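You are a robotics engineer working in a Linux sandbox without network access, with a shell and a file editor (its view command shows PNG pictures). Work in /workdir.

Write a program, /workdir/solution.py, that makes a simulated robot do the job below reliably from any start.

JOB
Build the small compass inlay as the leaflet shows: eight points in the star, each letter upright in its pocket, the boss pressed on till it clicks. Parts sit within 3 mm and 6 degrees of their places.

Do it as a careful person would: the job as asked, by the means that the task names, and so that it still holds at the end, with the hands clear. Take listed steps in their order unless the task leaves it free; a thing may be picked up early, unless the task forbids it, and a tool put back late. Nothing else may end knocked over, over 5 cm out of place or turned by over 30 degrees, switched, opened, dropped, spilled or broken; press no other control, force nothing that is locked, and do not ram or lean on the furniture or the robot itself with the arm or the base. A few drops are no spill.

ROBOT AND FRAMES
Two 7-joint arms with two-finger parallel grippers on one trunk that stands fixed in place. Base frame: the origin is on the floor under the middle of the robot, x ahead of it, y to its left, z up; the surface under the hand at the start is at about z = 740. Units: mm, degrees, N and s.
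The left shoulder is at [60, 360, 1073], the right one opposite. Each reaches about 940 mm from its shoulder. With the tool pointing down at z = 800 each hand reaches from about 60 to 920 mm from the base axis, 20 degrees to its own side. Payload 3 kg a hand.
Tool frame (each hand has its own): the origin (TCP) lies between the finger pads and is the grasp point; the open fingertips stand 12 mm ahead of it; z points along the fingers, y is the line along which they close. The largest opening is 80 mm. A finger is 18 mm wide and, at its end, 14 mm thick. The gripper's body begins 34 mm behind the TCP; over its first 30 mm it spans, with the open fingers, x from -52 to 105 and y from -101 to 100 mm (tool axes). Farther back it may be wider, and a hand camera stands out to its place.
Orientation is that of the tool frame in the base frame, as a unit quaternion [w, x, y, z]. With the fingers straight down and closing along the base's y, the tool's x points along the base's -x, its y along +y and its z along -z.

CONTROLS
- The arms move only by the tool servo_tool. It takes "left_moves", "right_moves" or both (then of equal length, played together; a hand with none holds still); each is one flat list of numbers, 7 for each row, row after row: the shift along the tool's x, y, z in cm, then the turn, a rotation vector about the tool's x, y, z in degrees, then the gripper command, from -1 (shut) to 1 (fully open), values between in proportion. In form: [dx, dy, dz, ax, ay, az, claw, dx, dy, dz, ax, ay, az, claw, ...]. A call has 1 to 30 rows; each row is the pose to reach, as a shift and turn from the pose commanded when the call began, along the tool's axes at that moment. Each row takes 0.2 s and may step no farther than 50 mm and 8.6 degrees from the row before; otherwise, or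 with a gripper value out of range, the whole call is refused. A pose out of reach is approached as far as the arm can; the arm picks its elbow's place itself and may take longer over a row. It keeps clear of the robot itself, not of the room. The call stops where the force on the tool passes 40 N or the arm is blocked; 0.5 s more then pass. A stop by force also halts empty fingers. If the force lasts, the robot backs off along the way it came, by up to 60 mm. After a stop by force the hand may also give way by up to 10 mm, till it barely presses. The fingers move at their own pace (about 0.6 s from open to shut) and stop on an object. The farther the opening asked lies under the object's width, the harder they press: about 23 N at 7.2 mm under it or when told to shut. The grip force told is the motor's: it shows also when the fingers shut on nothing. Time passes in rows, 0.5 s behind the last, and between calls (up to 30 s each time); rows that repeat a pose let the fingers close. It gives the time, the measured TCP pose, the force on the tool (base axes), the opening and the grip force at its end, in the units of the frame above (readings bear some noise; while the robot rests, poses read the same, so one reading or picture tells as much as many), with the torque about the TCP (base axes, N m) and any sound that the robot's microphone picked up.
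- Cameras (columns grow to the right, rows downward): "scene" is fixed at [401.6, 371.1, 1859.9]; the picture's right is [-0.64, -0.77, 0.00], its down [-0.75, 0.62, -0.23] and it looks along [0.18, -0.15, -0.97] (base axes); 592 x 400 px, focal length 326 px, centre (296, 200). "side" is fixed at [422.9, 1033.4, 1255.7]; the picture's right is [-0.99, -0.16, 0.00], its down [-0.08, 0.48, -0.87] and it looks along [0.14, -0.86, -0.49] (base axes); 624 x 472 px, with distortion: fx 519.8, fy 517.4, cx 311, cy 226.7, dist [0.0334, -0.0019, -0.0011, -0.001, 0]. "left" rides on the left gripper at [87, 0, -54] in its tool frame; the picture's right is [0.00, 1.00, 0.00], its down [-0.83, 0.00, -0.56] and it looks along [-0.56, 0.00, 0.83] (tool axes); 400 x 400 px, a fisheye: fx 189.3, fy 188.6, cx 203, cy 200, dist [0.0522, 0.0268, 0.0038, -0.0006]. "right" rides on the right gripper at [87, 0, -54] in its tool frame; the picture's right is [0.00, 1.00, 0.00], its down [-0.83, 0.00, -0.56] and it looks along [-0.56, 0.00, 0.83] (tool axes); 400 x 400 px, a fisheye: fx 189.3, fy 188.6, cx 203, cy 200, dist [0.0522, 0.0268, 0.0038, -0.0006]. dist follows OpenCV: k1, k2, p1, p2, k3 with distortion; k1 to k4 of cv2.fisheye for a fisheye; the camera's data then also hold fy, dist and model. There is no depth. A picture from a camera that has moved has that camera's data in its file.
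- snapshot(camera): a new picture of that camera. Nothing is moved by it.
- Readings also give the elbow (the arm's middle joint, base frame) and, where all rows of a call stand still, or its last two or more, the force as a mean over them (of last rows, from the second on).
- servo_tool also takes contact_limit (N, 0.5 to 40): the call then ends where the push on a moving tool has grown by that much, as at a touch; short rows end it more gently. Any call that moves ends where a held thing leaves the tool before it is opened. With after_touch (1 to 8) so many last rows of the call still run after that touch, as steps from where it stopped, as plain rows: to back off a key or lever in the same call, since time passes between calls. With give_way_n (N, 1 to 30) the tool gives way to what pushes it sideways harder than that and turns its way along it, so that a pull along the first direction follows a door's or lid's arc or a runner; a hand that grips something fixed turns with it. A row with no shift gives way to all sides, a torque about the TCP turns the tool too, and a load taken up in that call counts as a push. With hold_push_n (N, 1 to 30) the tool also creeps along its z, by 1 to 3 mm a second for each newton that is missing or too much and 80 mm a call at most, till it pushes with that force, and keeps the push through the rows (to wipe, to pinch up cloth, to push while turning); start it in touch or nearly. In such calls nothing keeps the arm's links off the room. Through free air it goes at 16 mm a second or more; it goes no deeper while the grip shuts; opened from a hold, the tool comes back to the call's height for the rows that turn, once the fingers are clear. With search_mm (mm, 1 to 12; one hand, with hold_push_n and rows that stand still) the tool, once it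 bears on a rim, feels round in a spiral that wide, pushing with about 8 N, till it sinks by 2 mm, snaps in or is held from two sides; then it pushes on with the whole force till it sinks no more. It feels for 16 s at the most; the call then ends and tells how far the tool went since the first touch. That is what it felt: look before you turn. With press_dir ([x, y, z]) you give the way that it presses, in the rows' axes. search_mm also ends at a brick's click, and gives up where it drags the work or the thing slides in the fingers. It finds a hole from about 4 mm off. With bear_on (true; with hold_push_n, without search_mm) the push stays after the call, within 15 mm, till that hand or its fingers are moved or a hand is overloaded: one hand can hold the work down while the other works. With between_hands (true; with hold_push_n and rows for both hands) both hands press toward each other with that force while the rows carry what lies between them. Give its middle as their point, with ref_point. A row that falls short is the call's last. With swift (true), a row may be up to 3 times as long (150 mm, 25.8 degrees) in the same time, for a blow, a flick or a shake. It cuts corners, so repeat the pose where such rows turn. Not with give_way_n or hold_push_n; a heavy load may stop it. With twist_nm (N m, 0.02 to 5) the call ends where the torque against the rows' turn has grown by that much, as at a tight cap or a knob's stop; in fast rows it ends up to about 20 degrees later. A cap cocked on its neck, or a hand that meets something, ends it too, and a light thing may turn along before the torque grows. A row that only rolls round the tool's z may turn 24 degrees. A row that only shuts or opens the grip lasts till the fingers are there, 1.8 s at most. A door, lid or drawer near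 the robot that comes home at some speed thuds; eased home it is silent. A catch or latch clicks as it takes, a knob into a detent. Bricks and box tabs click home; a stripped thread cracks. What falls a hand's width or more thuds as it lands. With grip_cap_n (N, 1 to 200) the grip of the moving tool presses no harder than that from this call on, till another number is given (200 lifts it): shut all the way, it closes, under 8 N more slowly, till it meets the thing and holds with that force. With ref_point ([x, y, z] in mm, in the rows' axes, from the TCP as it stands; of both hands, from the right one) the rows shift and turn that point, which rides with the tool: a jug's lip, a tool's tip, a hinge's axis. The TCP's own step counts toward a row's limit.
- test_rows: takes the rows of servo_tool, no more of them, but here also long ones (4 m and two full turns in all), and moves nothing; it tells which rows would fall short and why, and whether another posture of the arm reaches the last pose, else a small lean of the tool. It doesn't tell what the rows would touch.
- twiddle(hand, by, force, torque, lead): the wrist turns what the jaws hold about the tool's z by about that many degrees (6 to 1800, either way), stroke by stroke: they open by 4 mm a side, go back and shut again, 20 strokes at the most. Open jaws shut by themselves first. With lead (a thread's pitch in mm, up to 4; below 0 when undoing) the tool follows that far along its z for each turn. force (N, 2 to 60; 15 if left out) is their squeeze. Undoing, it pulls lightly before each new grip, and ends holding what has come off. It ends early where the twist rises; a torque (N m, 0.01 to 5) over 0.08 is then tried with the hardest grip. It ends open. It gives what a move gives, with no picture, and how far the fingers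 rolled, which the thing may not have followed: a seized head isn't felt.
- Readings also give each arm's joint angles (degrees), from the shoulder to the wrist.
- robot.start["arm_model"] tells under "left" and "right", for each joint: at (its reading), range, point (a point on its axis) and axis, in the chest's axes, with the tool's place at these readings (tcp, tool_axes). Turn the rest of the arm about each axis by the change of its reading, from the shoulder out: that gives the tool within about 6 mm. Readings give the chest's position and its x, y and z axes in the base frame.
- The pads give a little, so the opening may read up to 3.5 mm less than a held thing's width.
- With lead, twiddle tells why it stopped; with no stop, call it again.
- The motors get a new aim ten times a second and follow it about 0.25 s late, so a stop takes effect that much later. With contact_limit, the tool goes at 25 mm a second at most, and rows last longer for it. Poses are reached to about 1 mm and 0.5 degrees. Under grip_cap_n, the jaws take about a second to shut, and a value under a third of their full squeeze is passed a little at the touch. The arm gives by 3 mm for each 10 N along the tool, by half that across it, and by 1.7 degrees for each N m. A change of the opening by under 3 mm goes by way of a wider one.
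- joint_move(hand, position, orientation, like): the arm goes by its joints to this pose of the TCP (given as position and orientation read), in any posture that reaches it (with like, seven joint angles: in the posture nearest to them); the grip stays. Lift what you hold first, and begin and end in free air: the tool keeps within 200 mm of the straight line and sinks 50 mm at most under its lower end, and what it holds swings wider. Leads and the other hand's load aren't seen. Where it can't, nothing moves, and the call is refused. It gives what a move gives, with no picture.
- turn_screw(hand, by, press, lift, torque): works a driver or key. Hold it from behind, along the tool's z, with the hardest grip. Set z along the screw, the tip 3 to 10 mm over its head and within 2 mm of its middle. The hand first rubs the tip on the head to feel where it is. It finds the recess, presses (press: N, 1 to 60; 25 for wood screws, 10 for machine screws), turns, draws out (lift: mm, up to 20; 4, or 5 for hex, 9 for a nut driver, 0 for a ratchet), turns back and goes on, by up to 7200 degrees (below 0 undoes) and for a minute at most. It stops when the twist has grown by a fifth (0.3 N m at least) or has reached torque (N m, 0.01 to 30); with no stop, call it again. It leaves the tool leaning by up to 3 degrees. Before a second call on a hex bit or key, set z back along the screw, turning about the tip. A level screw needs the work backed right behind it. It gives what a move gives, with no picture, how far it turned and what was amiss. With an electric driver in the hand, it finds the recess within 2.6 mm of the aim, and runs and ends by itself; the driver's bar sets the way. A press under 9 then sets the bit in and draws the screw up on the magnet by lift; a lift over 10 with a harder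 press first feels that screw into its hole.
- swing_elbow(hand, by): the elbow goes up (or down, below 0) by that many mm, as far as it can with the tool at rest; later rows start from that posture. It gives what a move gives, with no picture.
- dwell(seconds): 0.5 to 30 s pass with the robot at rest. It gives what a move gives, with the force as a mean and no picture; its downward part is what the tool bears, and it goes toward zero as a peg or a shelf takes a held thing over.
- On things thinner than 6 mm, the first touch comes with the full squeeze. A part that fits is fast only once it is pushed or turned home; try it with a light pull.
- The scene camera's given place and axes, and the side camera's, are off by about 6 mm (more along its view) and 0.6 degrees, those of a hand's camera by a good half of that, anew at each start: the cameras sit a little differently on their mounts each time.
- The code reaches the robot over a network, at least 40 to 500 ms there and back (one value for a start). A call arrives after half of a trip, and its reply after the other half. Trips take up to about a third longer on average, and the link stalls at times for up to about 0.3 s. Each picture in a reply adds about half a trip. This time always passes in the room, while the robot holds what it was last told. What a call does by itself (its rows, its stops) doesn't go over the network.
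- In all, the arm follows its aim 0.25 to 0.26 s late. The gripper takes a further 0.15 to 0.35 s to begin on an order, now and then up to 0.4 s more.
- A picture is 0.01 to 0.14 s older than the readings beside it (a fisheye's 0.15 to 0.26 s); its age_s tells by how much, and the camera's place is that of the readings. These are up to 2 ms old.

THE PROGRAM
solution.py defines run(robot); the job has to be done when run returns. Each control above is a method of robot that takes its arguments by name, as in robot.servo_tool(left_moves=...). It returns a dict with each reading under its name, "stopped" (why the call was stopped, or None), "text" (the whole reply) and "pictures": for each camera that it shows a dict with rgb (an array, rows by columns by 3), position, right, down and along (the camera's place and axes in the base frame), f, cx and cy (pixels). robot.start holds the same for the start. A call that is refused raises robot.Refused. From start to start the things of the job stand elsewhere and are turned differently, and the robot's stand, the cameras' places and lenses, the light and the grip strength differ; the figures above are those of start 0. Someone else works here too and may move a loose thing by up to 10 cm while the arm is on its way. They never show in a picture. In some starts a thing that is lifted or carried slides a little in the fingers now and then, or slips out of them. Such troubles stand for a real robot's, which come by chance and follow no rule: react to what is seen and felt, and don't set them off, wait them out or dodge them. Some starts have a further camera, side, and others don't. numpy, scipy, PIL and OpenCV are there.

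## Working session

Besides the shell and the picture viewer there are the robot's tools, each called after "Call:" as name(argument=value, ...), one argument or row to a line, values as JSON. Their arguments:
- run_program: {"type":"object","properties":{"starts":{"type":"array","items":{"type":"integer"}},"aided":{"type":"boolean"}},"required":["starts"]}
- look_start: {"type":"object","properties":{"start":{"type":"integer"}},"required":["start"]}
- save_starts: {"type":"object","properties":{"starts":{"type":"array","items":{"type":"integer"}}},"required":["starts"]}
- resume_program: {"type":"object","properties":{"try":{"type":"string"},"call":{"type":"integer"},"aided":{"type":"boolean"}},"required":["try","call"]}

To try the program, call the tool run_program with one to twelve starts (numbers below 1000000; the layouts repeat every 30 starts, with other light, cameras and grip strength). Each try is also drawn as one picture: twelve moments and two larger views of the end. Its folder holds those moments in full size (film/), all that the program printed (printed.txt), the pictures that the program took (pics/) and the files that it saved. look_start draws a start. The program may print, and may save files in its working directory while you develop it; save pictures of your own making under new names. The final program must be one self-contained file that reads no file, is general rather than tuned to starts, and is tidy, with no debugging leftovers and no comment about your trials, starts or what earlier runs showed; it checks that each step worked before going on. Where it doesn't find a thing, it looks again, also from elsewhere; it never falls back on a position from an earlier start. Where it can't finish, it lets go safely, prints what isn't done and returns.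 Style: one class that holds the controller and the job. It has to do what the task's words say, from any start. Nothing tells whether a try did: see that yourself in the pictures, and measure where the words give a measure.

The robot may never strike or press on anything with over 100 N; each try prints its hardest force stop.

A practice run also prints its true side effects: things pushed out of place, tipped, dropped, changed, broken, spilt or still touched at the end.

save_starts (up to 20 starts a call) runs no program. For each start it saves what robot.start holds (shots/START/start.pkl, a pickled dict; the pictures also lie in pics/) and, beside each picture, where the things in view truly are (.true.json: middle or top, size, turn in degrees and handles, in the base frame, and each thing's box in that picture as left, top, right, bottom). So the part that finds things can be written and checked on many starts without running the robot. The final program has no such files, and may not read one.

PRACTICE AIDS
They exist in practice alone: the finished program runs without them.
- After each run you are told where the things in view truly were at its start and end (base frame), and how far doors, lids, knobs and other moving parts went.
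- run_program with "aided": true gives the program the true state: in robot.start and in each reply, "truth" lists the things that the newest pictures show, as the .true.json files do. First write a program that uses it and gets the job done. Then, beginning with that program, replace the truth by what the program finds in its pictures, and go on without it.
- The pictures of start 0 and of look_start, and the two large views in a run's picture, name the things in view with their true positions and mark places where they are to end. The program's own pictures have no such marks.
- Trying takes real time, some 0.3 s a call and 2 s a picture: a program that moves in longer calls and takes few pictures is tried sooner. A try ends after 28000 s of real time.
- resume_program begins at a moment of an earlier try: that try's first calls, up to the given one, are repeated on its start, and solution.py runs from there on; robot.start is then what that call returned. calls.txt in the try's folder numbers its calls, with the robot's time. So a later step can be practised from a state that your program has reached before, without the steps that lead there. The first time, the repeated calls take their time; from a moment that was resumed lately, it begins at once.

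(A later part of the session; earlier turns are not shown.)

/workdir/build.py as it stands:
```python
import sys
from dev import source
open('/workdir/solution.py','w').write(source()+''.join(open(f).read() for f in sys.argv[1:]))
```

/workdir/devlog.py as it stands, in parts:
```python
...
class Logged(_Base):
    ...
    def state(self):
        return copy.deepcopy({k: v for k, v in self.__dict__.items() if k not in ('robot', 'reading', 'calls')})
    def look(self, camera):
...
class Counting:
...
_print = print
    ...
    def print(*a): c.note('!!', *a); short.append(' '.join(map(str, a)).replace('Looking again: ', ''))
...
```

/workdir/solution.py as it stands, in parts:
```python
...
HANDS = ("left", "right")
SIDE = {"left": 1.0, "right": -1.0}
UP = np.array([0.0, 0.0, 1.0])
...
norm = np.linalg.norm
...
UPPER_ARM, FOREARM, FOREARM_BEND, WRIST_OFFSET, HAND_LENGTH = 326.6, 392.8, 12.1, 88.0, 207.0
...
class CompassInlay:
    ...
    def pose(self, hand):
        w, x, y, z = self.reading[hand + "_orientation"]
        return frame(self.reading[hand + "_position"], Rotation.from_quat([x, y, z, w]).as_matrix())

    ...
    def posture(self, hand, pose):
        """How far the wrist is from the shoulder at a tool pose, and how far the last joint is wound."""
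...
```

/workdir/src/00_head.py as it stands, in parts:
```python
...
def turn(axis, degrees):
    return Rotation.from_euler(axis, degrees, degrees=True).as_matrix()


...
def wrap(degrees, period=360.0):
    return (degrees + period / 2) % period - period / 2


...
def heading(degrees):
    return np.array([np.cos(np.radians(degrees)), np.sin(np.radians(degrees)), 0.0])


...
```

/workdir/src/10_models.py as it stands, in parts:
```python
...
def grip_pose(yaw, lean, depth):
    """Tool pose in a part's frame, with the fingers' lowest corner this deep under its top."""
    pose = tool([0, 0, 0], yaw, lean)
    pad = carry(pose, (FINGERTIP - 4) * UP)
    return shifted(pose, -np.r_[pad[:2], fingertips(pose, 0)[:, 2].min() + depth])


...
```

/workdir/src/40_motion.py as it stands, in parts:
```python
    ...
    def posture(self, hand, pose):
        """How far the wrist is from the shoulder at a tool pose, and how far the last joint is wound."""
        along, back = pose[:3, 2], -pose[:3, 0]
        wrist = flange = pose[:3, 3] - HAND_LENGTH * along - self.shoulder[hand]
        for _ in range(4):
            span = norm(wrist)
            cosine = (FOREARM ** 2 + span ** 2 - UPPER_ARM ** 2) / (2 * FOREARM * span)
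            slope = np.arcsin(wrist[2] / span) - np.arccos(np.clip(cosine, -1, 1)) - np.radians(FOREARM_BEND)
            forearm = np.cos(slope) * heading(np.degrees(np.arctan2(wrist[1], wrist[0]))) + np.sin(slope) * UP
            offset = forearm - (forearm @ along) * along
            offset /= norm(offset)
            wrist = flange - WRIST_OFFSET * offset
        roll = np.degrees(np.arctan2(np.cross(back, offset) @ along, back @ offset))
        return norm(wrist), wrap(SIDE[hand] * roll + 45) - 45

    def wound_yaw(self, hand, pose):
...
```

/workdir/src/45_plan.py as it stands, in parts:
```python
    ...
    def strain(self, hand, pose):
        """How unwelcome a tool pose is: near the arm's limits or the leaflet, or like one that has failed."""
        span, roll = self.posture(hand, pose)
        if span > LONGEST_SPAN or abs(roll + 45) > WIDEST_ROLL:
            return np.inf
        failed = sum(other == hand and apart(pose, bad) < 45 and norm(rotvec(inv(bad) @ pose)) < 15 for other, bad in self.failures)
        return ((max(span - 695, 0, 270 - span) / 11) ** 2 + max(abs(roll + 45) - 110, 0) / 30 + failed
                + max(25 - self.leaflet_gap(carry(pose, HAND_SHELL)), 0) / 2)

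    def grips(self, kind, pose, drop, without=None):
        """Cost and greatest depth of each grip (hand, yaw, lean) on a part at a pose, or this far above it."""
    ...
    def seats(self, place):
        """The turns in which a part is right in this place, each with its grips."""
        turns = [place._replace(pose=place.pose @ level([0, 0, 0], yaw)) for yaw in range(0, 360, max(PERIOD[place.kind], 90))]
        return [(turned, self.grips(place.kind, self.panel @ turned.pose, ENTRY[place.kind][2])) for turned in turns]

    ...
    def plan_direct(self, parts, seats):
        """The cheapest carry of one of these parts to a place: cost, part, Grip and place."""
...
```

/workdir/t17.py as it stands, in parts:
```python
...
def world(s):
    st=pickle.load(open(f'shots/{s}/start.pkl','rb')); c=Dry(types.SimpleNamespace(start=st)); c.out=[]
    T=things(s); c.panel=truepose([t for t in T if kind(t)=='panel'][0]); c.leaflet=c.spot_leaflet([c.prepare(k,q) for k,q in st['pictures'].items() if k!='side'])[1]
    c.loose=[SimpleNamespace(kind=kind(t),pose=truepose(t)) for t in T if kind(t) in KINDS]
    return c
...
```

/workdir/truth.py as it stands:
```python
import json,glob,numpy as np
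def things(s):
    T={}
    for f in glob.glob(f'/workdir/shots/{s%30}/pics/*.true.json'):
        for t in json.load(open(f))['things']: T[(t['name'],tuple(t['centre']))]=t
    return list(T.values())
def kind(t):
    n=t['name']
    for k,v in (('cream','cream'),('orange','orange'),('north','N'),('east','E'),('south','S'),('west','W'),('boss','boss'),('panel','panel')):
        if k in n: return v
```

```bash
cd /workdir && cat > t19.py <<'EOF'
from t17 import *
c=world(23); p=[p for p in c.loose if p.kind=='boss'][0]; print(p.pose[:3,3])
w=c.grips('boss',p.pose,-2.5,p)
for k in sorted(w,key=lambda k:w[k][0])[:6]: print(k,w[k],c.posture(k[0],p.pose@grip_pose(k[1],k[2],12)))
c.loose=[p]; c.seated={q.name:q for q in PLACES[:12]}
for h in HANDS:
    c.hand=h; pl=c.plan_direct([p],c.seats(PLACES[12])); g=pl[2]; print(pl[0],g,c.posture(g.hand,p.pose@grip_pose(*g[1:])))
EOF
python t19.py; python build.py devlog.py; python -c "import ast;ast.parse(open('solution.py').read())"
```

```text
[ 410. -374.  754.]
('right', 0, 0) (0.0, np.float64(11.5)) (np.float64(452.2690971639159), np.float64(20.693046072091164))
('right', 20, 0) (0.0, np.float64(11.5)) (np.float64(452.26909716389645), np.float64(0.693046072091164))
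('right', 40, 0) (0.0, np.float64(11.5)) (np.float64(452.2690971639159), np.float64(-19.306953927908836))
('right', 60, 0) (0.0, np.float64(11.5)) (np.float64(452.2690971639159), np.float64(-39.306953927908836))
('right', 80, 0) (0.0, np.float64(11.5)) (np.float64(452.26909716389645), np.float64(-59.306953927908836))
('right', 100, 0) (0.0, np.float64(11.5)) (np.float64(452.2690971639159), np.float64(-79.30695392790884))
0.791741802168577 Grip(hand='right', yaw=60, lean=0, depth=np.float64(11.5)) (np.float64(284.84391120495525), np.float64(-219.3069539279088))
0.49174180216857705 Grip(hand='right', yaw=60, lean=0, depth=np.float64(11.5)) (np.float64(284.84391120495525), np.float64(-219.3069539279088))
```

Call:
run_program(
  starts=[25],
)

```text
start 25: the program crashed; ended at 703 s after 390 calls; force stops 0; side effects: none; picture: runs/011_start25/film.png
truly, at the start (base frame, mm): routed inlay panel middle [630.0, 43.0, 762.0], turned -90.0 degrees; cream compass point middle [577.0, 250.0, 750.0], turned -83.0 degrees; cream compass point middle [793.0, -301.0, 750.0], turned -174.0 degrees; cream compass point middle [669.0, -177.0, 750.0], turned -70.0 degrees; cream compass point middle [734.0, 439.0, 750.0], turned -125.0 degrees; orange compass point middle [586.0, -464.0, 750.0], turned -154.0 degrees; orange compass point middle [847.0, 310.0, 750.0], turned -72.0 degrees; orange compass point middle [803.0, -174.0, 750.0], turned 70.0 degrees; orange compass point middle [491.0, 442.0, 750.0], turned 91.0 degrees; north letter tile middle [788.0, -435.0, 750.0], turned 94.0 degrees; east letter tile middle [671.0, 526.0, 750.0], turned 66.0 degrees; south letter tile middle [610.0, 369.0, 750.0], turned 51.0 degrees; west letter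 tile middle [420.0, -270.0, 750.0], turned 49.0 degrees; brass center boss middle [685.0, -404.0, 750.0], turned -129.0 degrees
truly, at the end (base frame, mm): routed inlay panel middle [630.0, 43.0, 762.0], turned -90.0 degrees; cream compass point middle [616.0, 100.0, 765.0], turned 0.0 degrees; cream compass point middle [616.0, -14.0, 765.0], turned -179.0 degrees; cream compass point middle [558.0, 43.0, 765.0], turned 90.0 degrees; cream compass point middle [673.0, 43.0, 765.0], turned -89.0 degrees; orange compass point middle [576.0, 3.0, 765.0], turned 135.0 degrees; orange compass point middle [657.0, 84.0, 765.0], turned -45.0 degrees; orange compass point middle [656.0, 3.0, 765.0], turned -134.0 degrees; orange compass point middle [574.0, 85.0, 765.0], turned 45.0 degrees; north letter tile middle [746.0, 43.0, 765.0], turned -90.0 degrees; east letter tile middle [616.0, -87.0, 765.0], turned -90.0 degrees; south letter tile middle [486.0, 43.0, 765.0], turned -90.0 degrees; west letter tile middle [616.0, 173.0, 765.0], turned -90.0 degrees; brass center boss middle [616.0, 43.0, 785.0], turned 144.0 degrees; black clamp knob middle [603.0, 585.0, 751.0], turned 90.0 degrees; black clamp knob middle [603.0, 665.0, 751.0], turned 90.0 degrees
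truly, parts that move: sample box lid flap turns from 90 (shut) to 0 (open) degrees: 0 at the start, 0 to 0 on the way, 0 at the end; sample box left lid wing turns from 90 (shut) to 0 (open) degrees: 0 at the start, 0 to 0 on the way, 0 at the end; sample box lid turns from 90 (shut) to 0 (open) degrees: 0 at the start, 0 to 0 on the way, 0 at the end; sample box right lid wing turns from 90 (shut) to 0 (open) degrees: 0 at the start, 0 to 0 on the way, 0 at the end
Traceback (most recent call last):
  File "solution.py", line 1226, in run
    pickle.dump(c.log, open('log.pkl', 'wb')); open('notes.txt', 'w').write('\n'.join(c.notes) + '\n')
    ~~~~~~~~~~~^^^^^^^^^^^^^^^^^^^^^^^^^^^^^^
_pickle.PicklingError: Can't pickle <class '<run_path>.Grip'>: import of module '<run_path>' failed
```

```bash
cd /workdir && python - <<'EOF'
def sub(f,a,b):
    s=open(f).read(); assert a in s,(f,a); open(f,'w').write(s.replace(a,b))
m='src/40_motion.py'
sub(m,'''        """How far the wrist is from the shoulder at a tool pose, and how far the last joint is wound."""''','''        """At a tool pose: how far the wrist is from the shoulder, the last joint is wound and the wrist is bent down."""''')
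sub(m,'''            slope = np.arcsin(wrist[2] / span) - np.arccos(np.clip(cosine, -1, 1)) - np.radians(FOREARM_BEND)
            forearm = np.cos(slope) * heading(np.degrees(np.arctan2(wrist[1], wrist[0]))) + np.sin(slope) * UP
''','''            slope = np.degrees(np.arcsin(wrist[2] / span) - np.arccos(np.clip(cosine, -1, 1))) - FOREARM_BEND
            forearm, _, upper_side = (turn("z", np.degrees(np.arctan2(wrist[1], wrist[0]))) @ turn("y", min(-slope, 78))).T
''')
sub(m,'''        return norm(wrist), wrap(SIDE[hand] * roll + 45) - 45
''','''        return norm(wrist), wrap(SIDE[hand] * roll + 45) - 45, -np.degrees(np.arcsin(upper_side @ along))
''')
p='src/45_plan.py'
sub(p,'span, roll = self.posture','span, roll, bend = self.posture')
sub(p,'''/ 30 + failed
                + max(25''','''/ 30 + max(12 - bend, 0) / 5
                + failed + max(25''')
sub('devlog.py','''        return copy.deepcopy({k: v for k, v in self.__dict__.items() if k not in ('robot', 'reading', 'calls')})''','''        s = {k: v for k, v in self.__dict__.items() if k not in ('robot', 'reading', 'calls')}
        s['seated'] = {k: tuple(v) for k, v in s['seated'].items()}
        if s['held']: s['held'] = SimpleNamespace(**dict(vars(s['held']), grip=tuple(s['held'].grip)))
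        return copy.deepcopy(s)''')
sub('devlog.py','''        pickle.dump(c.log, open('log.pkl', 'wb')); open('notes.txt', 'w').write('\\n'.join(c.notes) + '\\n')
        _print(' | '.join(short)[-600:])''','''        open('notes.txt', 'w').write('\\n'.join(c.notes) + '\\n'); _print(' | '.join(short)[-600:])
        pickle.dump(c.log, open('log.pkl', 'wb'))''')
EOF
python t17.py 1 11 16 23; python build.py devlog.py; df -h /workdir | tail -1; du -sh runs/011_start25
```

```text
1 5 13 c L20 d10 0.0/0.0, DRAG cream ('right', 160, 28) 1.3, c L-10 d10 0.0/0.0, o L-10 d6 0.7/0.0, E L10 d8 0.0/0.0, RELAY N L0 d12 0.0/0.0, N L28 d12 0.0/0.0
11 11 13 c L10 d10 0.0/0.0, DRAG cream ('right', 160, 20) 1.1, RELAY c L-10 d12 0.0/0.0, c L-10 d10 0.0/0.0, o L-10 d6 0.0/0.0, DRAG orange ('left', 200, 20) 0.6, E L10 d8 0.0/0.4, RELAY W L0 d12 0.0/0.0, N L34 d12 0.1/0.4
16 7 13 c L-10 d10 0.0/0.0, RELAY c L0 d12 0.0/0.0, DRAG orange ('right', 160, 28) 1.4, RELAY o L0 d12 0.0/0.0, W L10 d12 0.0/0.0, E L-10 d12 0.0/0.0, RELAY N L0 d12 0.0/0.0, N L28 d12 0.0/0.0, b L-10 d12 0.0/0.0
23 2 13 N L-10 d12 0.0/1.2, W L20 d10 0.0/0.0
/dev/vda        252G  1.9G   80G   3% /
34M	runs/011_start25
```

Call:
run_program(
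  starts=[1,4,7,3],
)

```text
start 1: the program ran to its end; ended at 1038 s after 511 calls; force stops 0; side effects: none; picture: runs/012_start1/film.png
truly, at the start (base frame, mm): routed inlay panel middle [728.0, 32.0, 762.0], turned -90.0 degrees; cream compass point middle [804.0, 516.0, 750.0], turned -54.0 degrees; cream compass point middle [902.0, -348.0, 750.0], turned 70.0 degrees; cream compass point middle [654.0, -350.0, 750.0], turned -89.0 degrees; cream compass point middle [891.0, 346.0, 750.0], turned -80.0 degrees; orange compass point middle [791.0, -230.0, 750.0], turned -154.0 degrees; orange compass point middle [657.0, 382.0, 750.0], turned -63.0 degrees; orange compass point middle [699.0, -260.0, 750.0], turned 26.0 degrees; orange compass point middle [874.0, 238.0, 750.0], turned -93.0 degrees; north letter tile middle [476.0, -367.0, 750.0], turned 106.0 degrees; east letter tile middle [519.0, 482.0, 750.0], turned 85.0 degrees; south letter tile middle [661.0, 287.0, 750.0], turned -169.0 degrees; west letter tile middle [452.0, -193.0, 750.0], turned 85.0 degrees; brass center boss middle [696.0, -487.0, 750.0], turned -57.0 degrees; sample box lid flap middle [653.0, -644.0, 741.0], turned to 0.0 degrees (shut 90.0, open 0.0)
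truly, at the end (base frame, mm): routed inlay panel middle [728.0, 32.0, 762.0], turned -89.0 degrees; cream compass point middle [772.0, 32.0, 765.0], turned -89.0 degrees; cream compass point middle [714.0, -25.0, 765.0], turned -179.0 degrees; cream compass point middle [656.0, 31.0, 765.0], turned 91.0 degrees; cream compass point middle [714.0, 87.0, 765.0], turned 1.0 degrees; orange compass point middle [755.0, -9.0, 765.0], turned -135.0 degrees; orange compass point middle [673.0, 71.0, 765.0], turned 45.0 degrees; orange compass point middle [673.0, -10.0, 765.0], turned 136.0 degrees; orange compass point middle [754.0, 72.0, 765.0], turned -45.0 degrees; north letter tile middle [843.0, 33.0, 765.0], turned -89.0 degrees; east letter tile middle [715.0, -99.0, 765.0], turned -90.0 degrees; south letter tile middle [584.0, 31.0, 765.0], turned 90.0 degrees; west letter tile middle [712.0, 162.0, 765.0], turned -90.0 degrees; brass center boss middle [714.0, 32.0, 785.0], turned -150.0 degrees; black clamp knob middle [653.0, 585.0, 751.0], turned 90.0 degrees; sample box left lid wing middle [528.0, -742.0, 741.0], turned to 0.0 degrees (shut 90.0, open 0.0)
truly, parts that move: sample box lid flap turns from 90 (shut) to 0 (open) degrees: 0 at the start, 0 to 0 on the way, 0 at the end; sample box left lid wing turns from 90 (shut) to 0 (open) degrees: 0 at the start, 0 to 0 on the way, 0 at the end; sample box right lid wing turns from 90 (shut) to 0 (open) degrees: 0 at the start, 0 to 0 on the way, 0 at the end; sample box lid turns from 90 (shut) to 0 (open) degrees: 0 at the start, 0 to 0 on the way, 0 at the end
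the cream part left the fingers. | the cream part is not where it was seen. | the north-west point does not lie in its place. | The compass is built.

start 4: the program ran to its end; ended at 954 s after 441 calls; force stops 0; side effects: none; picture: runs/012_start4/film.png
truly, at the start (base frame, mm): routed inlay panel middle [727.0, 178.0, 762.0], turned -87.0 degrees; cream compass point middle [582.0, 414.0, 750.0], turned -119.0 degrees; cream compass point middle [770.0, -308.0, 750.0], turned -24.0 degrees; cream compass point middle [797.0, -98.0, 750.0], turned -175.0 degrees; cream compass point middle [493.0, 546.0, 750.0], turned 59.0 degrees; orange compass point middle [890.0, -52.0, 750.0], turned -4.0 degrees; orange compass point middle [712.0, 424.0, 750.0], turned 12.0 degrees; orange compass point middle [527.0, -96.0, 750.0], turned -119.0 degrees; orange compass point middle [827.0, 421.0, 750.0], turned -85.0 degrees; north letter tile middle [690.0, -143.0, 750.0], turned -71.0 degrees; east letter tile middle [777.0, 539.0, 750.0], turned -58.0 degrees; south letter tile middle [683.0, 589.0, 750.0], turned 86.0 degrees; west letter tile middle [639.0, -196.0, 750.0], turned 179.0 degrees; brass center boss middle [784.0, -211.0, 750.0], turned 76.0 degrees; sample box lid flap middle [653.0, -494.0, 741.0], turned to 0.0 degrees (shut 90.0, open 0.0)
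truly, at the end (base frame, mm): routed inlay panel middle [727.0, 178.0, 762.0], turned -87.0 degrees; cream compass point middle [654.0, 175.0, 765.0], turned 92.0 degrees; cream compass point middle [770.0, 180.0, 765.0], turned -88.0 degrees; cream compass point middle [715.0, 121.0, 765.0], turned -177.0 degrees; cream compass point middle [710.0, 234.0, 765.0], turned 2.0 degrees; orange compass point middle [670.0, 216.0, 765.0], turned 47.0 degrees; orange compass point middle [751.0, 220.0, 765.0], turned -43.0 degrees; orange compass point middle [673.0, 134.0, 765.0], turned 138.0 degrees; orange compass point middle [754.0, 139.0, 765.0], turned -132.0 degrees; north letter tile middle [842.0, 183.0, 765.0], turned -87.0 degrees; east letter tile middle [719.0, 47.0, 765.0], turned -87.0 degrees; south letter tile middle [583.0, 171.0, 765.0], turned 93.0 degrees; west letter tile middle [707.0, 307.0, 765.0], turned -87.0 degrees; brass center boss middle [713.0, 177.0, 785.0], turned 172.0 degrees; sample box left lid wing middle [528.0, -592.0, 741.0], turned to 0.0 degrees (shut 90.0, open 0.0); sample box left back ear middle [518.0, -701.0, 741.0], turned to 0.0 degrees (shut 90.0, open 0.0)
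truly, parts that move: sample box lid flap turns from 90 (shut) to 0 (open) degrees: 0 at the start, 0 to 0 on the way, 0 at the end; sample box left lid wing turns from 90 (shut) to 0 (open) degrees: 0 at the start, 0 to 0 on the way, 0 at the end; sample box left back ear turns from 90 (shut) to 0 (open) degrees: 0 at the start, 0 to 0 on the way, 0 at the end; sample box right lid wing turns from 90 (shut) to 0 (open) degrees: 0 at the start, 0 to 0 on the way, 0 at the end
The compass is built.

start 7: the program ran to its end; ended at 1066 s after 458 calls; force stops 0; side effects: none; picture: runs/012_start7/film.png
truly, at the start (base frame, mm): routed inlay panel middle [747.0, 135.0, 762.0], turned -90.0 degrees; cream compass point middle [653.0, 412.0, 750.0], turned 32.0 degrees; cream compass point middle [918.0, -202.0, 750.0], turned 173.0 degrees; cream compass point middle [725.0, -180.0, 750.0], turned 69.0 degrees; cream compass point middle [841.0, 581.0, 750.0], turned -138.0 degrees; orange compass point middle [821.0, -303.0, 750.0], turned -46.0 degrees; orange compass point middle [552.0, 470.0, 750.0], turned -165.0 degrees; orange compass point middle [514.0, -212.0, 750.0], turned -133.0 degrees; orange compass point middle [837.0, 359.0, 750.0], turned -66.0 degrees; north letter tile middle [821.0, -181.0, 750.0], turned -128.0 degrees; east letter tile middle [601.0, 575.0, 750.0], turned -121.0 degrees; south letter tile middle [668.0, 563.0, 750.0], turned -153.0 degrees; west letter tile middle [759.0, -98.0, 750.0], turned -111.0 degrees; brass center boss middle [650.0, -101.0, 750.0], turned 13.0 degrees
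truly, at the end (base frame, mm): routed inlay panel middle [745.0, 135.0, 762.0], turned -89.0 degrees; cream compass point middle [730.0, 192.0, 765.0], turned 1.0 degrees; cream compass point middle [731.0, 78.0, 765.0], turned -179.0 degrees; cream compass point middle [674.0, 134.0, 765.0], turned 91.0 degrees; cream compass point middle [787.0, 136.0, 765.0], turned -89.0 degrees; orange compass point middle [689.0, 175.0, 765.0], turned 46.0 degrees; orange compass point middle [771.0, 95.0, 765.0], turned -134.0 degrees; orange compass point middle [691.0, 93.0, 765.0], turned 136.0 degrees; orange compass point middle [772.0, 176.0, 765.0], turned -44.0 degrees; north letter tile middle [861.0, 137.0, 765.0], turned -89.0 degrees; east letter tile middle [733.0, 5.0, 765.0], turned -89.0 degrees; south letter tile middle [601.0, 134.0, 765.0], turned -89.0 degrees; west letter tile middle [729.0, 265.0, 765.0], turned -89.0 degrees; brass center boss middle [731.0, 135.0, 785.0], turned -81.0 degrees; sample box left lid wing middle [527.0, -642.0, 741.0], turned to 0.0 degrees (shut 90.0, open 0.0); sample box lid flap middle [653.0, -544.0, 741.0], turned to 0.0 degrees (shut 90.0, open 0.0)
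truly, parts that move: sample box left lid wing turns from 90 (shut) to 0 (open) degrees: 0 at the start, 0 to 0 on the way, 0 at the end; sample box lid flap turns from 90 (shut) to 0 (open) degrees: 0 at the start, 0 to 0 on the way, 0 at the end; sample box lid turns from 90 (shut) to 0 (open) degrees: 0 at the start, 0 to 0 on the way, 0 at the end; sample box right lid wing turns from 90 (shut) to 0 (open) degrees: 0 at the start, 0 to 0 on the way, 0 at the end
the north-west point does not lie in its place. | The compass is built.

start 3: the program ran to its end; ended at 1705 s after 793 calls; force stops 0; side effects: none; picture: runs/012_start3/film.png
truly, at the start (base frame, mm): routed inlay panel middle [726.0, 110.0, 762.0], turned -89.0 degrees; cream compass point middle [631.0, 353.0, 750.0], turned 13.0 degrees; cream compass point middle [773.0, -259.0, 750.0], turned -14.0 degrees; cream compass point middle [648.0, -152.0, 750.0], turned -19.0 degrees; cream compass point middle [942.0, 380.0, 750.0], turned -75.0 degrees; orange compass point middle [757.0, -159.0, 750.0], turned -85.0 degrees; orange compass point middle [724.0, 416.0, 750.0], turned -94.0 degrees; orange compass point middle [608.0, -282.0, 750.0], turned 10.0 degrees; orange compass point middle [522.0, 450.0, 750.0], turned 1.0 degrees; north letter tile middle [858.0, -154.0, 750.0], turned -123.0 degrees; east letter tile middle [656.0, 482.0, 750.0], turned -101.0 degrees; south letter tile middle [834.0, 506.0, 750.0], turned -108.0 degrees; west letter tile middle [545.0, -138.0, 750.0], turned 80.0 degrees; brass center boss middle [926.0, -231.0, 750.0], turned 178.0 degrees
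truly, at the end (base frame, mm): routed inlay panel middle [729.0, 111.0, 762.0], turned -89.0 degrees; cream compass point middle [715.0, 167.0, 765.0], turned 1.0 degrees; cream compass point middle [714.0, 54.0, 765.0], turned -179.0 degrees; cream compass point middle [658.0, 109.0, 765.0], turned 91.0 degrees; cream compass point middle [771.0, 111.0, 765.0], turned -89.0 degrees; orange compass point middle [674.0, 68.0, 765.0], turned 136.0 degrees; orange compass point middle [755.0, 151.0, 765.0], turned -44.0 degrees; orange compass point middle [755.0, 70.0, 765.0], turned -134.0 degrees; orange compass point middle [675.0, 151.0, 765.0], turned 46.0 degrees; north letter tile middle [844.0, 112.0, 765.0], turned -89.0 degrees; east letter tile middle [716.0, -20.0, 765.0], turned -89.0 degrees; south letter tile middle [584.0, 109.0, 765.0], turned -89.0 degrees; west letter tile middle [713.0, 240.0, 765.0], turned -89.0 degrees; brass center boss middle [715.0, 111.0, 785.0], turned -177.0 degrees; sample box left lid wing middle [528.0, -692.0, 741.0], turned to 0.0 degrees (shut 90.0, open 0.0); sample box lid flap middle [653.0, -594.0, 741.0], turned to 0.0 degrees (shut 90.0, open 0.0)
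truly, parts that move: sample box left lid wing turns from 90 (shut) to 0 (open) degrees: 0 at the start, 0 to 0 on the way, 0 at the end; sample box lid flap turns from 90 (shut) to 0 (open) degrees: 0 at the start, 0 to 0 on the way, 0 at the end; sample box lid turns from 90 (shut) to 0 (open) degrees: 0 at the start, 0 to 0 on the way, 0 at the end; sample box right lid wing turns from 90 (shut) to 0 (open) degrees: 0 at the start, 0 to 0 on the way, 0 at the end
the fingers missed the orange part. | The compass is built.
```

```bash
cd /workdir; cut -c1-175 runs/012_start1/notes.txt | grep -v "mv {'contact_limit': [0-9.]*} miss .* w [0-9.]*  $" | head -120
```

```text
[9 18s p4]     mv {'contact_limit': 3.0} miss [ 1.  -0.9 15.1] F [0.9, 0.0, 0.8] w 0.3 the force on the tool changed by as much as was asked; the c 
[10 19s p4]     mv {'hold_push_n': 3} miss [0. 0. 0.] F [-0.5, 0.5, 2.5] w 0.3  
[16 32s p7] cal left [713.7  31.7 765.1] -89.74 misfit 0.23 [-0.5 -3.5 -2.7] [-0.1 -0.2  0.2] table 740.10
[26 57s p11] cal right [713.8  31.6 765.1] -89.60 misfit 0.20 [-1.1 -1.1 -0.6] [ 0.2 -0.4  0. ] table 740.10
[40 81s p17] stock N(476,-367 0.05) o(787,-225 0.08) c(885,344 0.08) c(647,-350 0.09) c(799,512 0.10) o(652,379 0.10) c(906,-350 0.10) S(660,287 0.10) o(700,-265 0.11) W(452,-
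[40 81s p17] PICK cream [799.1 511.8 760.1] ('left', 292.5, 0) 10.5
[48 116s p19]    got [ 0.4 -1.6  0.1] [-0.3 -0.3  0.2] s0.74 37.7
[48 116s p19]  INSERT west point
[49 120s p19]     mv {} miss [ 22.5 122.    0.9] F [-0.4, -2.0, 1.2] w 0.0 the held thing left the tool; the commanded pose is now the  
[49 120s p19] !! Looking again: the cream part left the fingers.
[53 126s p20] stock N(476,-367 0.05) o(787,-225 0.08) c(885,344 0.08) c(647,-350 0.09) o(652,379 0.10) c(906,-350 0.10) S(660,287 0.10) o(700,-265 0.11) W(452,-193 0.17) o(867
[57 134s p22] stock N(476,-367 0.05) o(787,-225 0.08) c(885,344 0.08) c(647,-350 0.09) o(652,379 0.10) c(906,-350 0.10) S(660,287 0.10) o(700,-265 0.11) W(452,-193 0.17) o(867
[57 134s p22] PICK cream [757.7 310.6 760.1] ('left', 247.5, 0) 10.5
[59 138s p23] !! Looking again: the cream part is not where it was seen.
[63 147s p24] stock N(476,-367 0.05) o(787,-225 0.08) c(885,344 0.08) c(647,-350 0.09) o(652,379 0.10) c(906,-350 0.10) S(660,287 0.10) o(700,-265 0.11) W(452,-193 0.17) o(867
[67 155s p26] stock N(476,-367 0.05) o(787,-225 0.08) c(885,344 0.08) c(647,-350 0.09) o(652,379 0.10) c(906,-350 0.10) S(660,287 0.10) o(700,-265 0.11) W(452,-193 0.17) o(867
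[67 155s p26] PICK cream [ 647.2 -350.2  760.1] ('right', 67.5, 0) 10.5
[76 178s p28]    got [ 0.2  0.3 -0.3] [-0.  -0.1  0. ] s0.83 37.7
[76 178s p28]  INSERT south point
[79 185s p29]    held [-0.9  0.4 -0. ] [ 0.  -0.  -0.1] s0.73
[83 194s p29]     mv {'contact_limit': 2.0} miss [ 2.6 -0.4  0.8] F [0.2, 0.3, -0.8] w 37.7 the force on the tool changed by as much as was asked; the c 
[90 207s p32]    meas south point [ 0.1  1.1 -0.7] [ 0.5 -1.2 -0.1] 0.18 
[90 207s p32] PICK cream [884.6 344.3 760.1] ('left', 292.5, 20) 10.5
[101 230s p34]    got [0.1 0.6 0.6] [ 0.1 -0.4  0. ] s0.77 38.0
[101 230s p34]  INSERT west point
[103 235s p35]    held [-0.2 -0.1 -0.1] [-0. -0.  0.] s0.81
[109 244s p35]     mv {'contact_limit': 2.0} miss [ 0.7 -2.7  0.1] F [0.1, -0.7, -0.2] w 38.0 the force on the tool changed by as much as was asked; the c 
[116 255s p38]    meas west point [-0.4  0.2 -0.5] [-0.  -1.7 -0.1] 0.10 
[116 255s p38]  DRAG [ 906.4 -350.2  760.1] [-57.9 -49.7  -0. ] 4
[122 273s p38]     mv {'contact_limit': 3.0} miss [ 0.5 -0.1  3.6] F [-1.5, -0.4, 0.6] w 0.1 the force on the tool changed by as much as was asked; the c 
[123 274s p38]     mv {'hold_push_n': 4} miss [ 0.4 -0.1 -0.1] F [-1.4, 0.1, 4.2] w 0.1  
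[124 279s p38]     mv {'hold_push_n': 4} miss [0.2 0.2 0.2] F [0.1, 0.6, 3.4] w 0.1  
[127 287s p39] stock N(476,-367 0.05) o(787,-225 0.08) o(652,379 0.10) S(660,287 0.10) o(700,-265 0.11) W(452,-193 0.17) o(867,238 0.24) E(519,482 0.31) b(695,-487 0.37) lacki
[140 307s p45] stock N(476,-367 0.05) o(787,-225 0.08) o(652,379 0.10) S(660,287 0.10) o(700,-265 0.11) W(452,-193 0.17) o(867,238 0.24) E(519,482 0.31) b(695,-487 0.37) c(849
[140 307s p45] PICK cream [814.4 341.2 760.1] ('left', 67.5, 0) 10.5
[152 329s p47]    got [-0.3 -2.6 -0.2] [0.3 0.1 0.2] s0.73 37.9
[152 329s p47]  INSERT north point
[154 334s p48]    held [-1.8 -0.   4.8] [ 0.   1.7 -0. ] s0.80
[158 342s p48]     mv {'contact_limit': 2.0} miss [-0.8 -0.3 -0.1] F [-1.1, 1.0, -0.3] w 37.9 the force on the tool changed by as much as was asked; the c 
[165 352s p51]    meas north point [ 0.3  0.  -0.2] [-0.2 -0.7 -0.1] 0.17 
[165 352s p51] PICK cream [ 849.3 -399.4  760.1] ('right', 247.5, -10) 10.5
[175 372s p53]    got [-0.3 -0.7 -0.4] [ 0.   0.1 -0.3] s0.68 37.7
[175 372s p53]  INSERT east point
[177 377s p54]    held [ 0.9  0.  -0.2] [ 0.1 -0.   0.5] s0.74
[181 386s p54]     mv {'contact_limit': 2.0} miss [ 0.   0.7 -1. ] F [-0.1, 1.1, 0.4] w 37.7 the force on the tool changed by as much as was asked; the c 
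[188 396s p57]    meas south point [-0.1  2.  -0.6] [-0.1 -0.9 -0.3] 0.12 
[188 396s p57]    meas west point [-0.3  1.2 -0.4] [ 0.1 -1.4 -0.2] 0.11 
[188 396s p57]    meas north point [ 0.5 -0.3  0.6] [ 1.1 -1.9 -0.2] 0.08 
[188 396s p57]    meas east point [-0.   0.9 -0.2] [ 0.3 -0.6 -0.1] 0.09 
[188 396s p57] PICK orange [ 787.3 -224.8  760.1] ('right', 112.5, 0) 6.5
[196 413s p59]    got [0.  0.2 0.1] [ 0.1  0.1 -0.1] s0.86 37.6
[196 413s p59]  INSERT north-east point
[198 417s p60]    held [ 0.4  0.1 -0. ] [ 0.  -0.   0.1] s0.82
[201 423s p60]     mv {'contact_limit': 3.0} miss [0.7 1.6 7. ] F [0.0, -0.6, -0.2] w 37.6 the force on the tool changed by as much as was asked; the c 
[202 428s p60]     mv {'hold_push_n': 8, 'search_mm': 4} miss [-3.1 -1.2 -4. ] F [0.3, 1.2, 0.1] w 37.6 it sank and bears again, or is held from two sides; the comm 
[209 439s p63]    meas north-east point [-0.2 -1.1 -1.8] [ 0.7  1.4 -0.1] 0.26 
[209 439s p63] PICK orange [ 700.4 -265.4  760.1] ('right', 292.5, 0) 6.5
[219 457s p65]    got [-0.1  0.5 -0.3] [0.  0.1 0.5] s0.73 37.6
[219 457s p65]  INSERT south-east point
[221 462s p66]    held [-0.1  0.   0. ] [-0.   0.  -0.2] s0.87
[226 471s p66]     mv {'contact_limit': 3.0} miss [0.2 0.1 6.9] F [-0.1, 1.2, 0.4] w 37.6 the force on the tool changed by as much as was asked; the c 
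[227 478s p66]     mv {'hold_push_n': 8, 'search_mm': 4} miss [ 0.7  1.5 -3.4] F [0.5, -0.1, 0.9] w 37.6 it sank and bears again, or is held from two sides; the comm 
[234 488s p69]    meas south-east point [-0.3  0.8 -0.3] [0.3 0.6 0.1] 0.18 
[234 488s p69] PICK orange [652.3 378.7 760.1] ('left', 292.5, 0) 6.5
[245 511s p71]    got [ 0.5 -0.  -0.4] [ 0.3 -0.  -0.4] s0.73 37.9
[245 511s p71]  INSERT south-west point
[247 516s p72]    held [-0.5 -0.1  0. ] [-0.  -0.   0.2] s0.84
[251 523s p72]     mv {'contact_limit': 3.0} miss [-0.2 -0.1  7.5] F [1.1, 0.3, 0.1] w 37.9 the force on the tool changed by as much as was asked; the c 
[252 534s p72]     mv {'hold_push_n': 8, 'search_mm': 4} miss [ 5.2 -3.  -3.1] F [-1.3, 0.3, 1.1] w 37.9 it sank and bears again, or is held from two sides; the comm 
[259 545s p75]    meas south-west point [ 0.4 -1.4 -0. ] [ 0.1 -2.3  0.2] 0.27 
[259 545s p75] PICK orange [867.3 237.7 760.1] ('left', 67.5, -10) 6.5
[268 560s p77]    got [ 0.3 -0.6 -0.1] [0.1 0.1 0.5] s0.76 37.4
[268 560s p77]  INSERT north-west point
[270 564s p78]    held [ 1.  -0.4 -0.2] [-0.  -0.  -0.1] s0.75
[275 573s p78]     mv {'contact_limit': 3.0} miss [-0.4  0.   6.5] F [0.7, -0.3, 0.1] w 37.7 the force on the tool changed by as much as was asked; the c 
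[276 580s p78]     mv {'hold_push_n': 8, 'search_mm': 4} miss [-2.5 -0.7 -3.3] F [-0.4, -0.2, 0.2] w 37.2 it sank and bears again, or is held from two sides; the comm 
[283 592s p81]    meas south point [-0.5 -2.3  0.1] [ 1.2 -1.6  0.6] 0.07 
[283 592s p81]    meas west point [-0.9 -0.6  0.2] [-0.4 -3.5  0.2] 0.09 
[283 592s p81]    meas north point [ 0.1 -3.2  0.5] [-0.8 -1.5 -0. ] 0.11 AMISS
[283 592s p81]    meas east point [-0.6 -0.9 -0.1] [ 0.4 -0.7  0.1] 0.20 
[283 592s p81]    meas north-east point [ 0.4 -0.1 -0. ] [ 0.2 -0.6  0.4] 0.22 
[283 592s p81]    meas south-east point [-0.3 -0.4 -0.5] [ 2.8  0.4 -1.2] 0.16 
[283 592s p81]    meas south-west point [-0.1 -1.2 -0.2] [ 0.4 -0.1  0.4] 0.14 
[283 592s p81]    meas north-west point [-0.7 -1.5 -0.9] [  0.3 -12.8  -0.2] 0.65 AMISS
[283 592s p81]  DRAG [762.1  31.6 775.6] [ 3.2  0.1 -0. ] 6
[287 602s p81]     mv {'contact_limit': 3.0} miss [-0.3  0.1  3.4] F [0.0, 0.3, 0.0] w 0.0 the force on the tool changed by as much as was asked; the c 
[288 604s p81]     mv {'hold_push_n': 6} miss [ 0.4 -0.2  0. ] F [0.2, 0.4, 5.7] w 0.0  
[289 605s p81]     mv {'hold_push_n': 6} miss [-0.9  0.2 -0.1] F [-3.3, 2.3, 7.0] w 0.0  
[290 606s p81]  DRAG [748.3  67.8 774.2] [1.6 0.6 0. ] 6
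[296 616s p81]     mv {'contact_limit': 3.0} miss [ 0.7 -0.2  5. ] F [0.3, -0.8, 0.3] w 0.0 the force on the tool changed by as much as was asked; the c 
[297 617s p81]     mv {'hold_push_n': 6} miss [ 0.1 -0.1 -0.1] F [-0.2, 0.3, 6.3] w 0.0  
[298 618s p81]     mv {'hold_push_n': 6} miss [-0.8 -0.3 -0.1] F [-0.8, -0.4, 5.0] w 0.0  
[303 626s p83]    meas north point [ 0.6  0.7 -0.8] [1.1 0.7 0.3] 0.19 
[303 626s p83]    meas north-west point [-0.5 -0.5 -0.8] [ -0.  -14.2  -0.4] 0.69 AMISS
[303 626s p83]  DRAG [749.2  68.3 774.3] [ 0.7 -0.   0. ] 6
[309 638s p83]     mv {'contact_limit': 3.0} miss [ 0.9 -0.5  4.8] F [-0.2, 0.7, 0.8] w 0.0 the force on the tool changed by as much as was asked; the c 
[310 639s p83]     mv {'hold_push_n': 6} miss [0.  0.3 0. ] F [-1.7, 0.2, 5.8] w 0.0  
[311 641s p83]     mv {'hold_push_n': 6} miss [-0.4 -0.1  0. ] F [-2.9, 1.4, 6.5] w 0.0  
[316 648s p85]    meas north-west point [-0.2 -2.2 -0.8] [ 1.6 -9.9  0.7] 0.45 AMISS
[316 648s p85] !! Looking again: the north-west point does not lie in its place.
[320 655s p86] stock N(476,-367 0.05) S(660,287 0.10) W(452,-193 0.17) E(519,482 0.31) b(695,-487 0.37) lacking ['orange']
[324 662s p88]    meas north point [ 0.6  0.8 -1.1] [ 0.9 -0.1  0.2] 0.24 
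[324 662s p88]    meas east point [-0.7 -0.9 -0. ] [ 0.4 -0.7 -0. ] 0.19 
[324 662s p88]    meas south point [-0.9 -2.5 -0.8] [ 1.6 -0.3  0.4] 0.07 AMISS
[324 662s p88]    meas west point [-0.8 -0.5  0. ] [ 0.2 -2.5  0. ] 0.16 
[324 662s p88]    meas north-east point [ 0.4  0.1 -0. ] [-0.3 -0.   0.4] 0.28 
[324 662s p88]    meas south-east point [-0.3 -0.3 -0.1] [ 2.   0.1 -0.8] 0.14 
[324 662s p88]    meas south-west point [-0.1 -1.4 -0.3] [0.4 0.1 0.4] 0.14 
[324 662s p88]    meas north-west point [-0.4 -0.3 -0.2] [ -0.2 -16.8  -0.2] 0.71 AMISS
[324 662s p88]  DRAG [664.1  30.6 774.3] [-2.5  0.9  0. ] 6
[328 672s p88]     mv {'contact_limit': 3.0} miss [ 0.2 -0.2  4.5] F [-0.8, 0.5, 0.4] w 0.0 the force on the tool changed by as much as was asked; the c 
[329 674s p88]     mv {'hold_push_n': 6} miss [0.1 0.  0. ] F [-1.9, 1.3, 5.4] w 0.0  
[330 675s p88]     mv {'hold_push_n': 6} miss [ 0.1 -0.5 -0.2] F [-2.3, 1.1, 6.4] w 0.0  
[331 676s p88]  DRAG [749.3  68.6 774.9] [ 0.5 -0.1  0. ] 6
[335 684s p88]     mv {'contact_limit': 3.0} miss [ 0.1 -0.2  4.2] F [0.3, 0.3, 1.2] w 0.0 the force on the tool changed by as much as was asked; the c 
[336 685s p88]     mv {'hold_push_n': 6} miss [0.3 0.3 0. ] F [-1.9, 0.4, 6.7] w 0.0  
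[337 686s p88]     mv {'hold_push_n': 6} miss [-0.3  0.1  0. ] F [-3.2, 1.7, 7.2] w 0.0  
[342 694s p90]    meas south point [-0.7  0.3 -0.9] [ 0.7 -1.5  0.3] 0.13 
[342 694s p90]    meas north-west point [-0.2 -0.3 -0.8] [ -0.4 -17.3  -0.1] 0.69 AMISS
[342 694s p90]  DRAG [749.7  68.5 774.3] [0.4 0.1 0. ] 6
```

```bash
cd /workdir && cat > nn.sh <<'EOF'
#!/bin/bash
# condensed notes
grep -v "mv {'contact_limit': [0-9.]*} miss .* w [0-9.]*  $" $1/notes.txt | sed -e "s/the force on the tool changed by.*/TOUCH/; s/it sank and bears again, or is held from two sides; the comm/SANK/; s/{'hold_push_n': \([0-9]*\), 'search_mm': 4}/search\1/; s/{'hold_push_n': \([0-9]*\)}/push\1/; s/{'contact_limit': \([0-9.]*\)}/lim\1/; s/stock .*lacking/stock lacking/; s/ F \[[^]]*\]//; s/  */ /g" | cut -c1-150
EOF
chmod +x nn.sh; ./nn.sh runs/012_start3 | grep -E "AMISS|NONE|PICK|!!|SHORT|SET|panel|search|held \[.*[2-9]\.[0-9].*\] \[|cal" | head -90
```

```text
[16 31s p7] cal left [711.3 109.6 765. ] -88.64 misfit 0.25 [ 2.3 -1.1 -2.6] [ 0.4 -0. 0.3] table 740.00
[26 55s p11] cal right [711.1 109.3 765. ] -88.75 misfit 0.25 [-0.5 -1.2 -1.6] [ 0.2 -0.2 -0.3] table 740.00
[40 77s p17] PICK cream [632. 347.4 760. ] ('left', 247.5, 0) 10.5
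[63 137s p23] PICK cream [ 645. -157.7 760. ] ('right', 67.5, 0) 10.5
[81 169s p27] panel True [ 0.9 -0.2] -0.6 s0.84
[88 186s p29] panel True [-1. 0.7] 0.1 s0.98
[88 186s p29] PICK cream [ 769.9 -264.5 760. ] ('right', 292.5, 0) 10.5
[128 270s p36] PICK cream [835.3 376.3 760. ] ('left', 67.5, 0) 10.5
[153 309s p42] PICK orange [717.4 416.2 760. ] ('left', 67.5, 0) 6.5
[170 344s p45] mv search8 miss [-2. -1.2 -3.7] w 37.6 SANK 
[177 354s p48] PICK orange [521.8 443.8 760. ] ('left', 247.5, 0) 6.5
[193 396s p51] mv search8 miss [ 0.8 -0.6 -2.8] w 37.8 
[200 407s p54] PICK orange [ 750.6 -159.3 760. ] ('right', 247.5, 0) 6.5
[218 447s p57] mv search8 miss [ 1.7 -0.1 -4.3] w 37.8 SANK 
[225 457s p60] PICK orange [ 607.9 -287.5 760. ] ('right', 67.5, 0) 12.0
[234 472s p62] SET DOWN [504.9 -40.6 760. ]
[239 486s p62] PICK orange [504.9 -40.6 760. ] ('left', 112.5, 0) 6.5
[255 529s p65] mv search8 miss [-3.3 1.2 -3.7] w 37.7 SANK 
[262 538s p68] PICK E [654.7 481.9 760. ] ('left', 0, 0) 12.0
[272 558s p71] panel True [-0.2 -1.2] 0.7 s1.00
[278 566s p72] panel True [0.5 1.4] -0.7 s1.00
[284 576s p74] PICK S [833.7 506.1 760. ] ('left', 270, -10) 12.0
[299 605s p77] mv search8 miss [-1.3 0.9 -9.3] w 31.3 SANK 
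[306 615s p80] PICK W [ 544.2 -137.6 760. ] ('left', 90, 0) 6.5
[339 680s p87] PICK N [ 806. -166.4 760. ] ('right', 0, 0) 12.0
[349 696s p89] SET DOWN [ 711.5 -111. 760. ]
[354 709s p89] PICK N [ 711.5 -111. 760. ] ('left', 270, -10) 12.0
[372 744s p92] mv search8 miss [-3.1 0.1 -7.5] w 31.3 SANK 
[379 754s p95] meas west point [-0.5 -3.1 -0.1] [-0.2 -3.1 0.4] 0.04 AMISS
[379 754s p95] meas north-west point [ 0.1 -0.3 -0.7] [-0.2 -9.4 0.2] 0.22 AMISS
[400 787s p97] meas north-west point [-0.2 -0.3 0. ] [ -2.7 -12.1 0.3] 0.24 AMISS
[411 806s p99] meas north-west point [-0.2 -1. -1.2] [ 0.3 -9. 0.2] 0.29 AMISS
[461 882s p123] PICK orange [670.4 153.7 782.5] ('left', 247.5, 0) 5.8
[470 920s p124] !! Looking again: the fingers missed the orange part.
[474 928s p125] panel True [-1.3 2.9] -0.7 s0.95
[478 935s p127] meas south-west point [-0.6 -3.2 -0. ] [-0.5 -3.8 0.1] 0.22 AMISS
[478 935s p127] meas north-west point [ 0.2 -0.4 -1. ] [ 0.8 -14.9 0.5] 0.22 AMISS
[499 968s p129] meas north-west point [ 0.1 -0.6 -0.4] [ 0.1 -13.4 0.3] 0.23 AMISS
[764 1643s p154] PICK boss [ 906.5 -231.7 754. ] ('right', 180, 28) 11.5
[781 1680s p157] mv search20 miss [ 0.7 -0.4 -4.2] w 37.3 SANK snap
[793 1705s p160] !! The compass is built.
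```

```bash
cd /workdir && ./nn.sh runs/012_start3 | sed -n '/^\[499/,/^\[764/p' | grep -v "push\|meas" | head -24; ./nn.sh runs/012_start3 | sed -n '/^\[499/,/^\[764/p' | grep DRAG | cut -d' ' -f1,4- | tr '\n' ';'; for s in 4 7; do echo; ./nn.sh runs/012_start$s | grep -E "AMISS|NONE|!!|SHORT|DRAG|panel F|held \[.*[2-9]\.[0-9].*\] \[|cal"; done
```

```text
[499 968s p129] DRAG [750.2 147.3 774.6] [0.3 0.5 0. ] 6
[503 977s p129] mv lim3.0 miss [-0.5 -0.2 4.4] w 0.1 TOUCH
[510 986s p131] stock lacking []
[510 986s p131] DRAG [ 924.4 -230.8 754. ] [-98.9 -14.8 -0. ] 4
[518 1005s p131] mv lim3.0 miss [-0.3 -0. 8.5] w 0.0 TOUCH
[524 1021s p132] stock lacking []
[524 1021s p132] DRAG [ 925.1 -230.7 754. ] [-98.9 -14.8 -0. ] 4
[529 1034s p132] mv lim3.0 miss [-0.1 -0.3 8.7] w 0.0 TOUCH
[535 1050s p133] stock lacking []
[535 1050s p133] DRAG [ 924.7 -230.5 754. ] [-98.9 -14.8 -0. ] 4
[541 1063s p133] mv lim3.0 miss [ 0.5 -0. 8.9] w 0.0 TOUCH
[547 1079s p134] stock lacking []
[547 1079s p134] DRAG [ 923.4 -230.6 754. ] [-98.9 -14.8 -0. ] 4
[552 1092s p134] mv lim3.0 miss [ 0.2 -0.5 8.6] w 0.1 TOUCH
[558 1108s p135] stock lacking []
[558 1108s p135] DRAG [ 923.2 -230.5 754. ] [-98.9 -14.8 -0. ] 4
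[563 1120s p135] mv lim3.0 miss [ 0.4 -0.6 8.5] w 0.0 TOUCH
[569 1136s p136] stock lacking []
[569 1136s p136] DRAG [ 924. -229.8 754. ] [-98.9 -14.9 -0. ] 4
[574 1149s p136] mv lim3.0 miss [-0.6 -0.2 8.5] w 0.0 TOUCH
[580 1165s p137] stock lacking []
[580 1165s p137] DRAG [ 923.9 -229.9 754. ] [-98.9 -14.9 -0. ] 4
[585 1178s p137] mv lim3.0 miss [ 0.4 -0.3 8.7] w 0.2 TOUCH
[591 1194s p138] stock lacking []
[499 DRAG [750.2 147.3 774.6] [0.3 0.5 0. ] 6;[510 DRAG [ 924.4 -230.8 754. ] [-98.9 -14.8 -0. ] 4;[524 DRAG [ 925.1 -230.7 754. ] [-98.9 -14.8 -0. ] 4;[535 DRAG [ 924.7 -230.5 754. ] [-98.9 -14.8 -0. ] 4;[547 DRAG [ 923.4 -230.6 754. ] [-98.9 -14.8 -0. ] 4;[558 DRAG [ 923.2 -230.5 754. ] [-98.9 -14.8 -0. ] 4;[569 DRAG [ 924. -229.8 754. ] [-98.9 -14.9 -0. ] 4;[580 DRAG [ 923.9 -229.9 754. ] [-98.9 -14.9 -0. ] 4;[591 DRAG [ 922.7 -229.7 754. ] [-98.9 -14.9 -0. ] 4;[602 DRAG [ 922.1 -229.9 754. ] [-98.9 -14.9 -0. ] 4;[613 DRAG [ 920.4 -229.5 754. ] [-98.9 -15. -0. ] 4;[624 DRAG [ 919.8 -229. 754. ] [-98.5 -15. -0. ] 4;[635 DRAG [ 920. -229.5 754. ] [-98.6 -15. -0. ] 4;[648 DRAG [ 919.5 -229.4 754. ] [-98.1 -14.9 -0. ] 4;[660 DRAG [ 918.5 -229.7 754. ] [-97.2 -14.7 -0. ] 4;[671 DRAG [ 916.8 -229.9 754. ] [-95.5 -14.5 -0. ] 4;[682 DRAG [ 917.1 -229.9 754. ] [-95.7 -14.5 -0. ] 4;[693 DRAG [ 914.9 -230.1 754. ] [-93.6 -14.2 -0. ] 4;[702 DRAG [ 913.5 -230.3 754. ] [-92.1 -14. -0. ] 4;[713 DRAG [ 912.8 -230.5 754. ] [-91.4 -13.9 -0. ] 4;[724 DRAG [ 912.9 -230.9 754. ] [-91.5 -13.9 -0. ] 4;[733 DRAG [ 911.5 -231. 754. ] [-90.1 -13.7 -0. ] 4;[742 DRAG [ 910.3 -231.1 754. ] [-88.9 -13.5 -0. ] 4;[753 DRAG [ 908.6 -231.5 754. ] [-87.2 -13.2 -0. ] 4;
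[16 35s p7] cal left [712.9 177. 765.1] -87.45 misfit 0.19 [ 0.4 -0.3 3.4] [ 0. 0.1 -0.3] table 740.10
[26 62s p11] cal right [712.7 177.1 765.1] -87.42 misfit 0.24 [ 1. -0.2 -7.5] [-0.2 0.1 -0.1] table 740.10
[147 332s p40] held [-2.5 -0.3 0.9] [-0. -0.4 0.2] s0.76
[198 437s p52] held [ 1.1 -0. 4.2] [ 0. 1.6 -0. ] s0.76
[234 519s p61] DRAG [889. -58.6 760.1] [-94. -34.2 -0. ] 4
[288 640s p70] meas south-east point [-0.2 -0.7 -2.3] [ 6. 5.7 -1.4] 0.25 AMISS
[288 640s p70] DRAG [678.7 139.2 772.8] [-0.6 -0.4 0. ] 6
[395 854s p96] meas south-east point [-0. -0.4 -2.2] [ 7.7 6.7 -1.7] 0.30 AMISS
[395 854s p96] DRAG [678.2 139.1 772.9] [-0.3 -0.3 0. ] 6
[441 954s p104] !! The compass is built.

[16 36s p7] cal left [733.2 135. 765.1] -90.04 misfit 0.17 [ 1.2 -0.2 5.1] [ 0.2 -0. -0.1] table 740.10
[26 64s p11] cal right [732.6 135.4 765.1] -89.82 misfit 0.26 [-0.9 1.1 -2.5] [-0.5 0.2 -0.1] table 740.10
[115 265s p35] DRAG [ 918.2 -195.8 760.1] [-85.9 -51.3 -0. ] 4
[190 443s p54] meas north-west point [-0.6 -3.6 -0.5] [ 0.2 -1.4 0.8] 0.14 AMISS
[190 443s p54] DRAG [767.1 169.4 774.6] [3. 2.2 0. ] 6
[201 465s p56] meas north-west point [ 0.1 -1.6 -1.2] [ 0.6 -9.1 0.3] 0.27 AMISS
[201 465s p56] DRAG [768.8 170.5 773.9] [1.1 1.2 0. ] 6
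[213 489s p58] meas north-west point [-0.2 -1.1 -1.1] [ 0.9 -10.6 0.4] 0.31 AMISS
[213 489s p58] !! Looking again: the north-west point does not lie in its place.
[419 980s p107] meas west point [-0.2 -3.3 -0.6] [ 0.1 -3.8 0.1] 0.06 AMISS
[419 980s p107] DRAG [730.5 183.1 774.5] [0.1 3.3 0. ] 6
[458 1066s p115] !! The compass is built.
```

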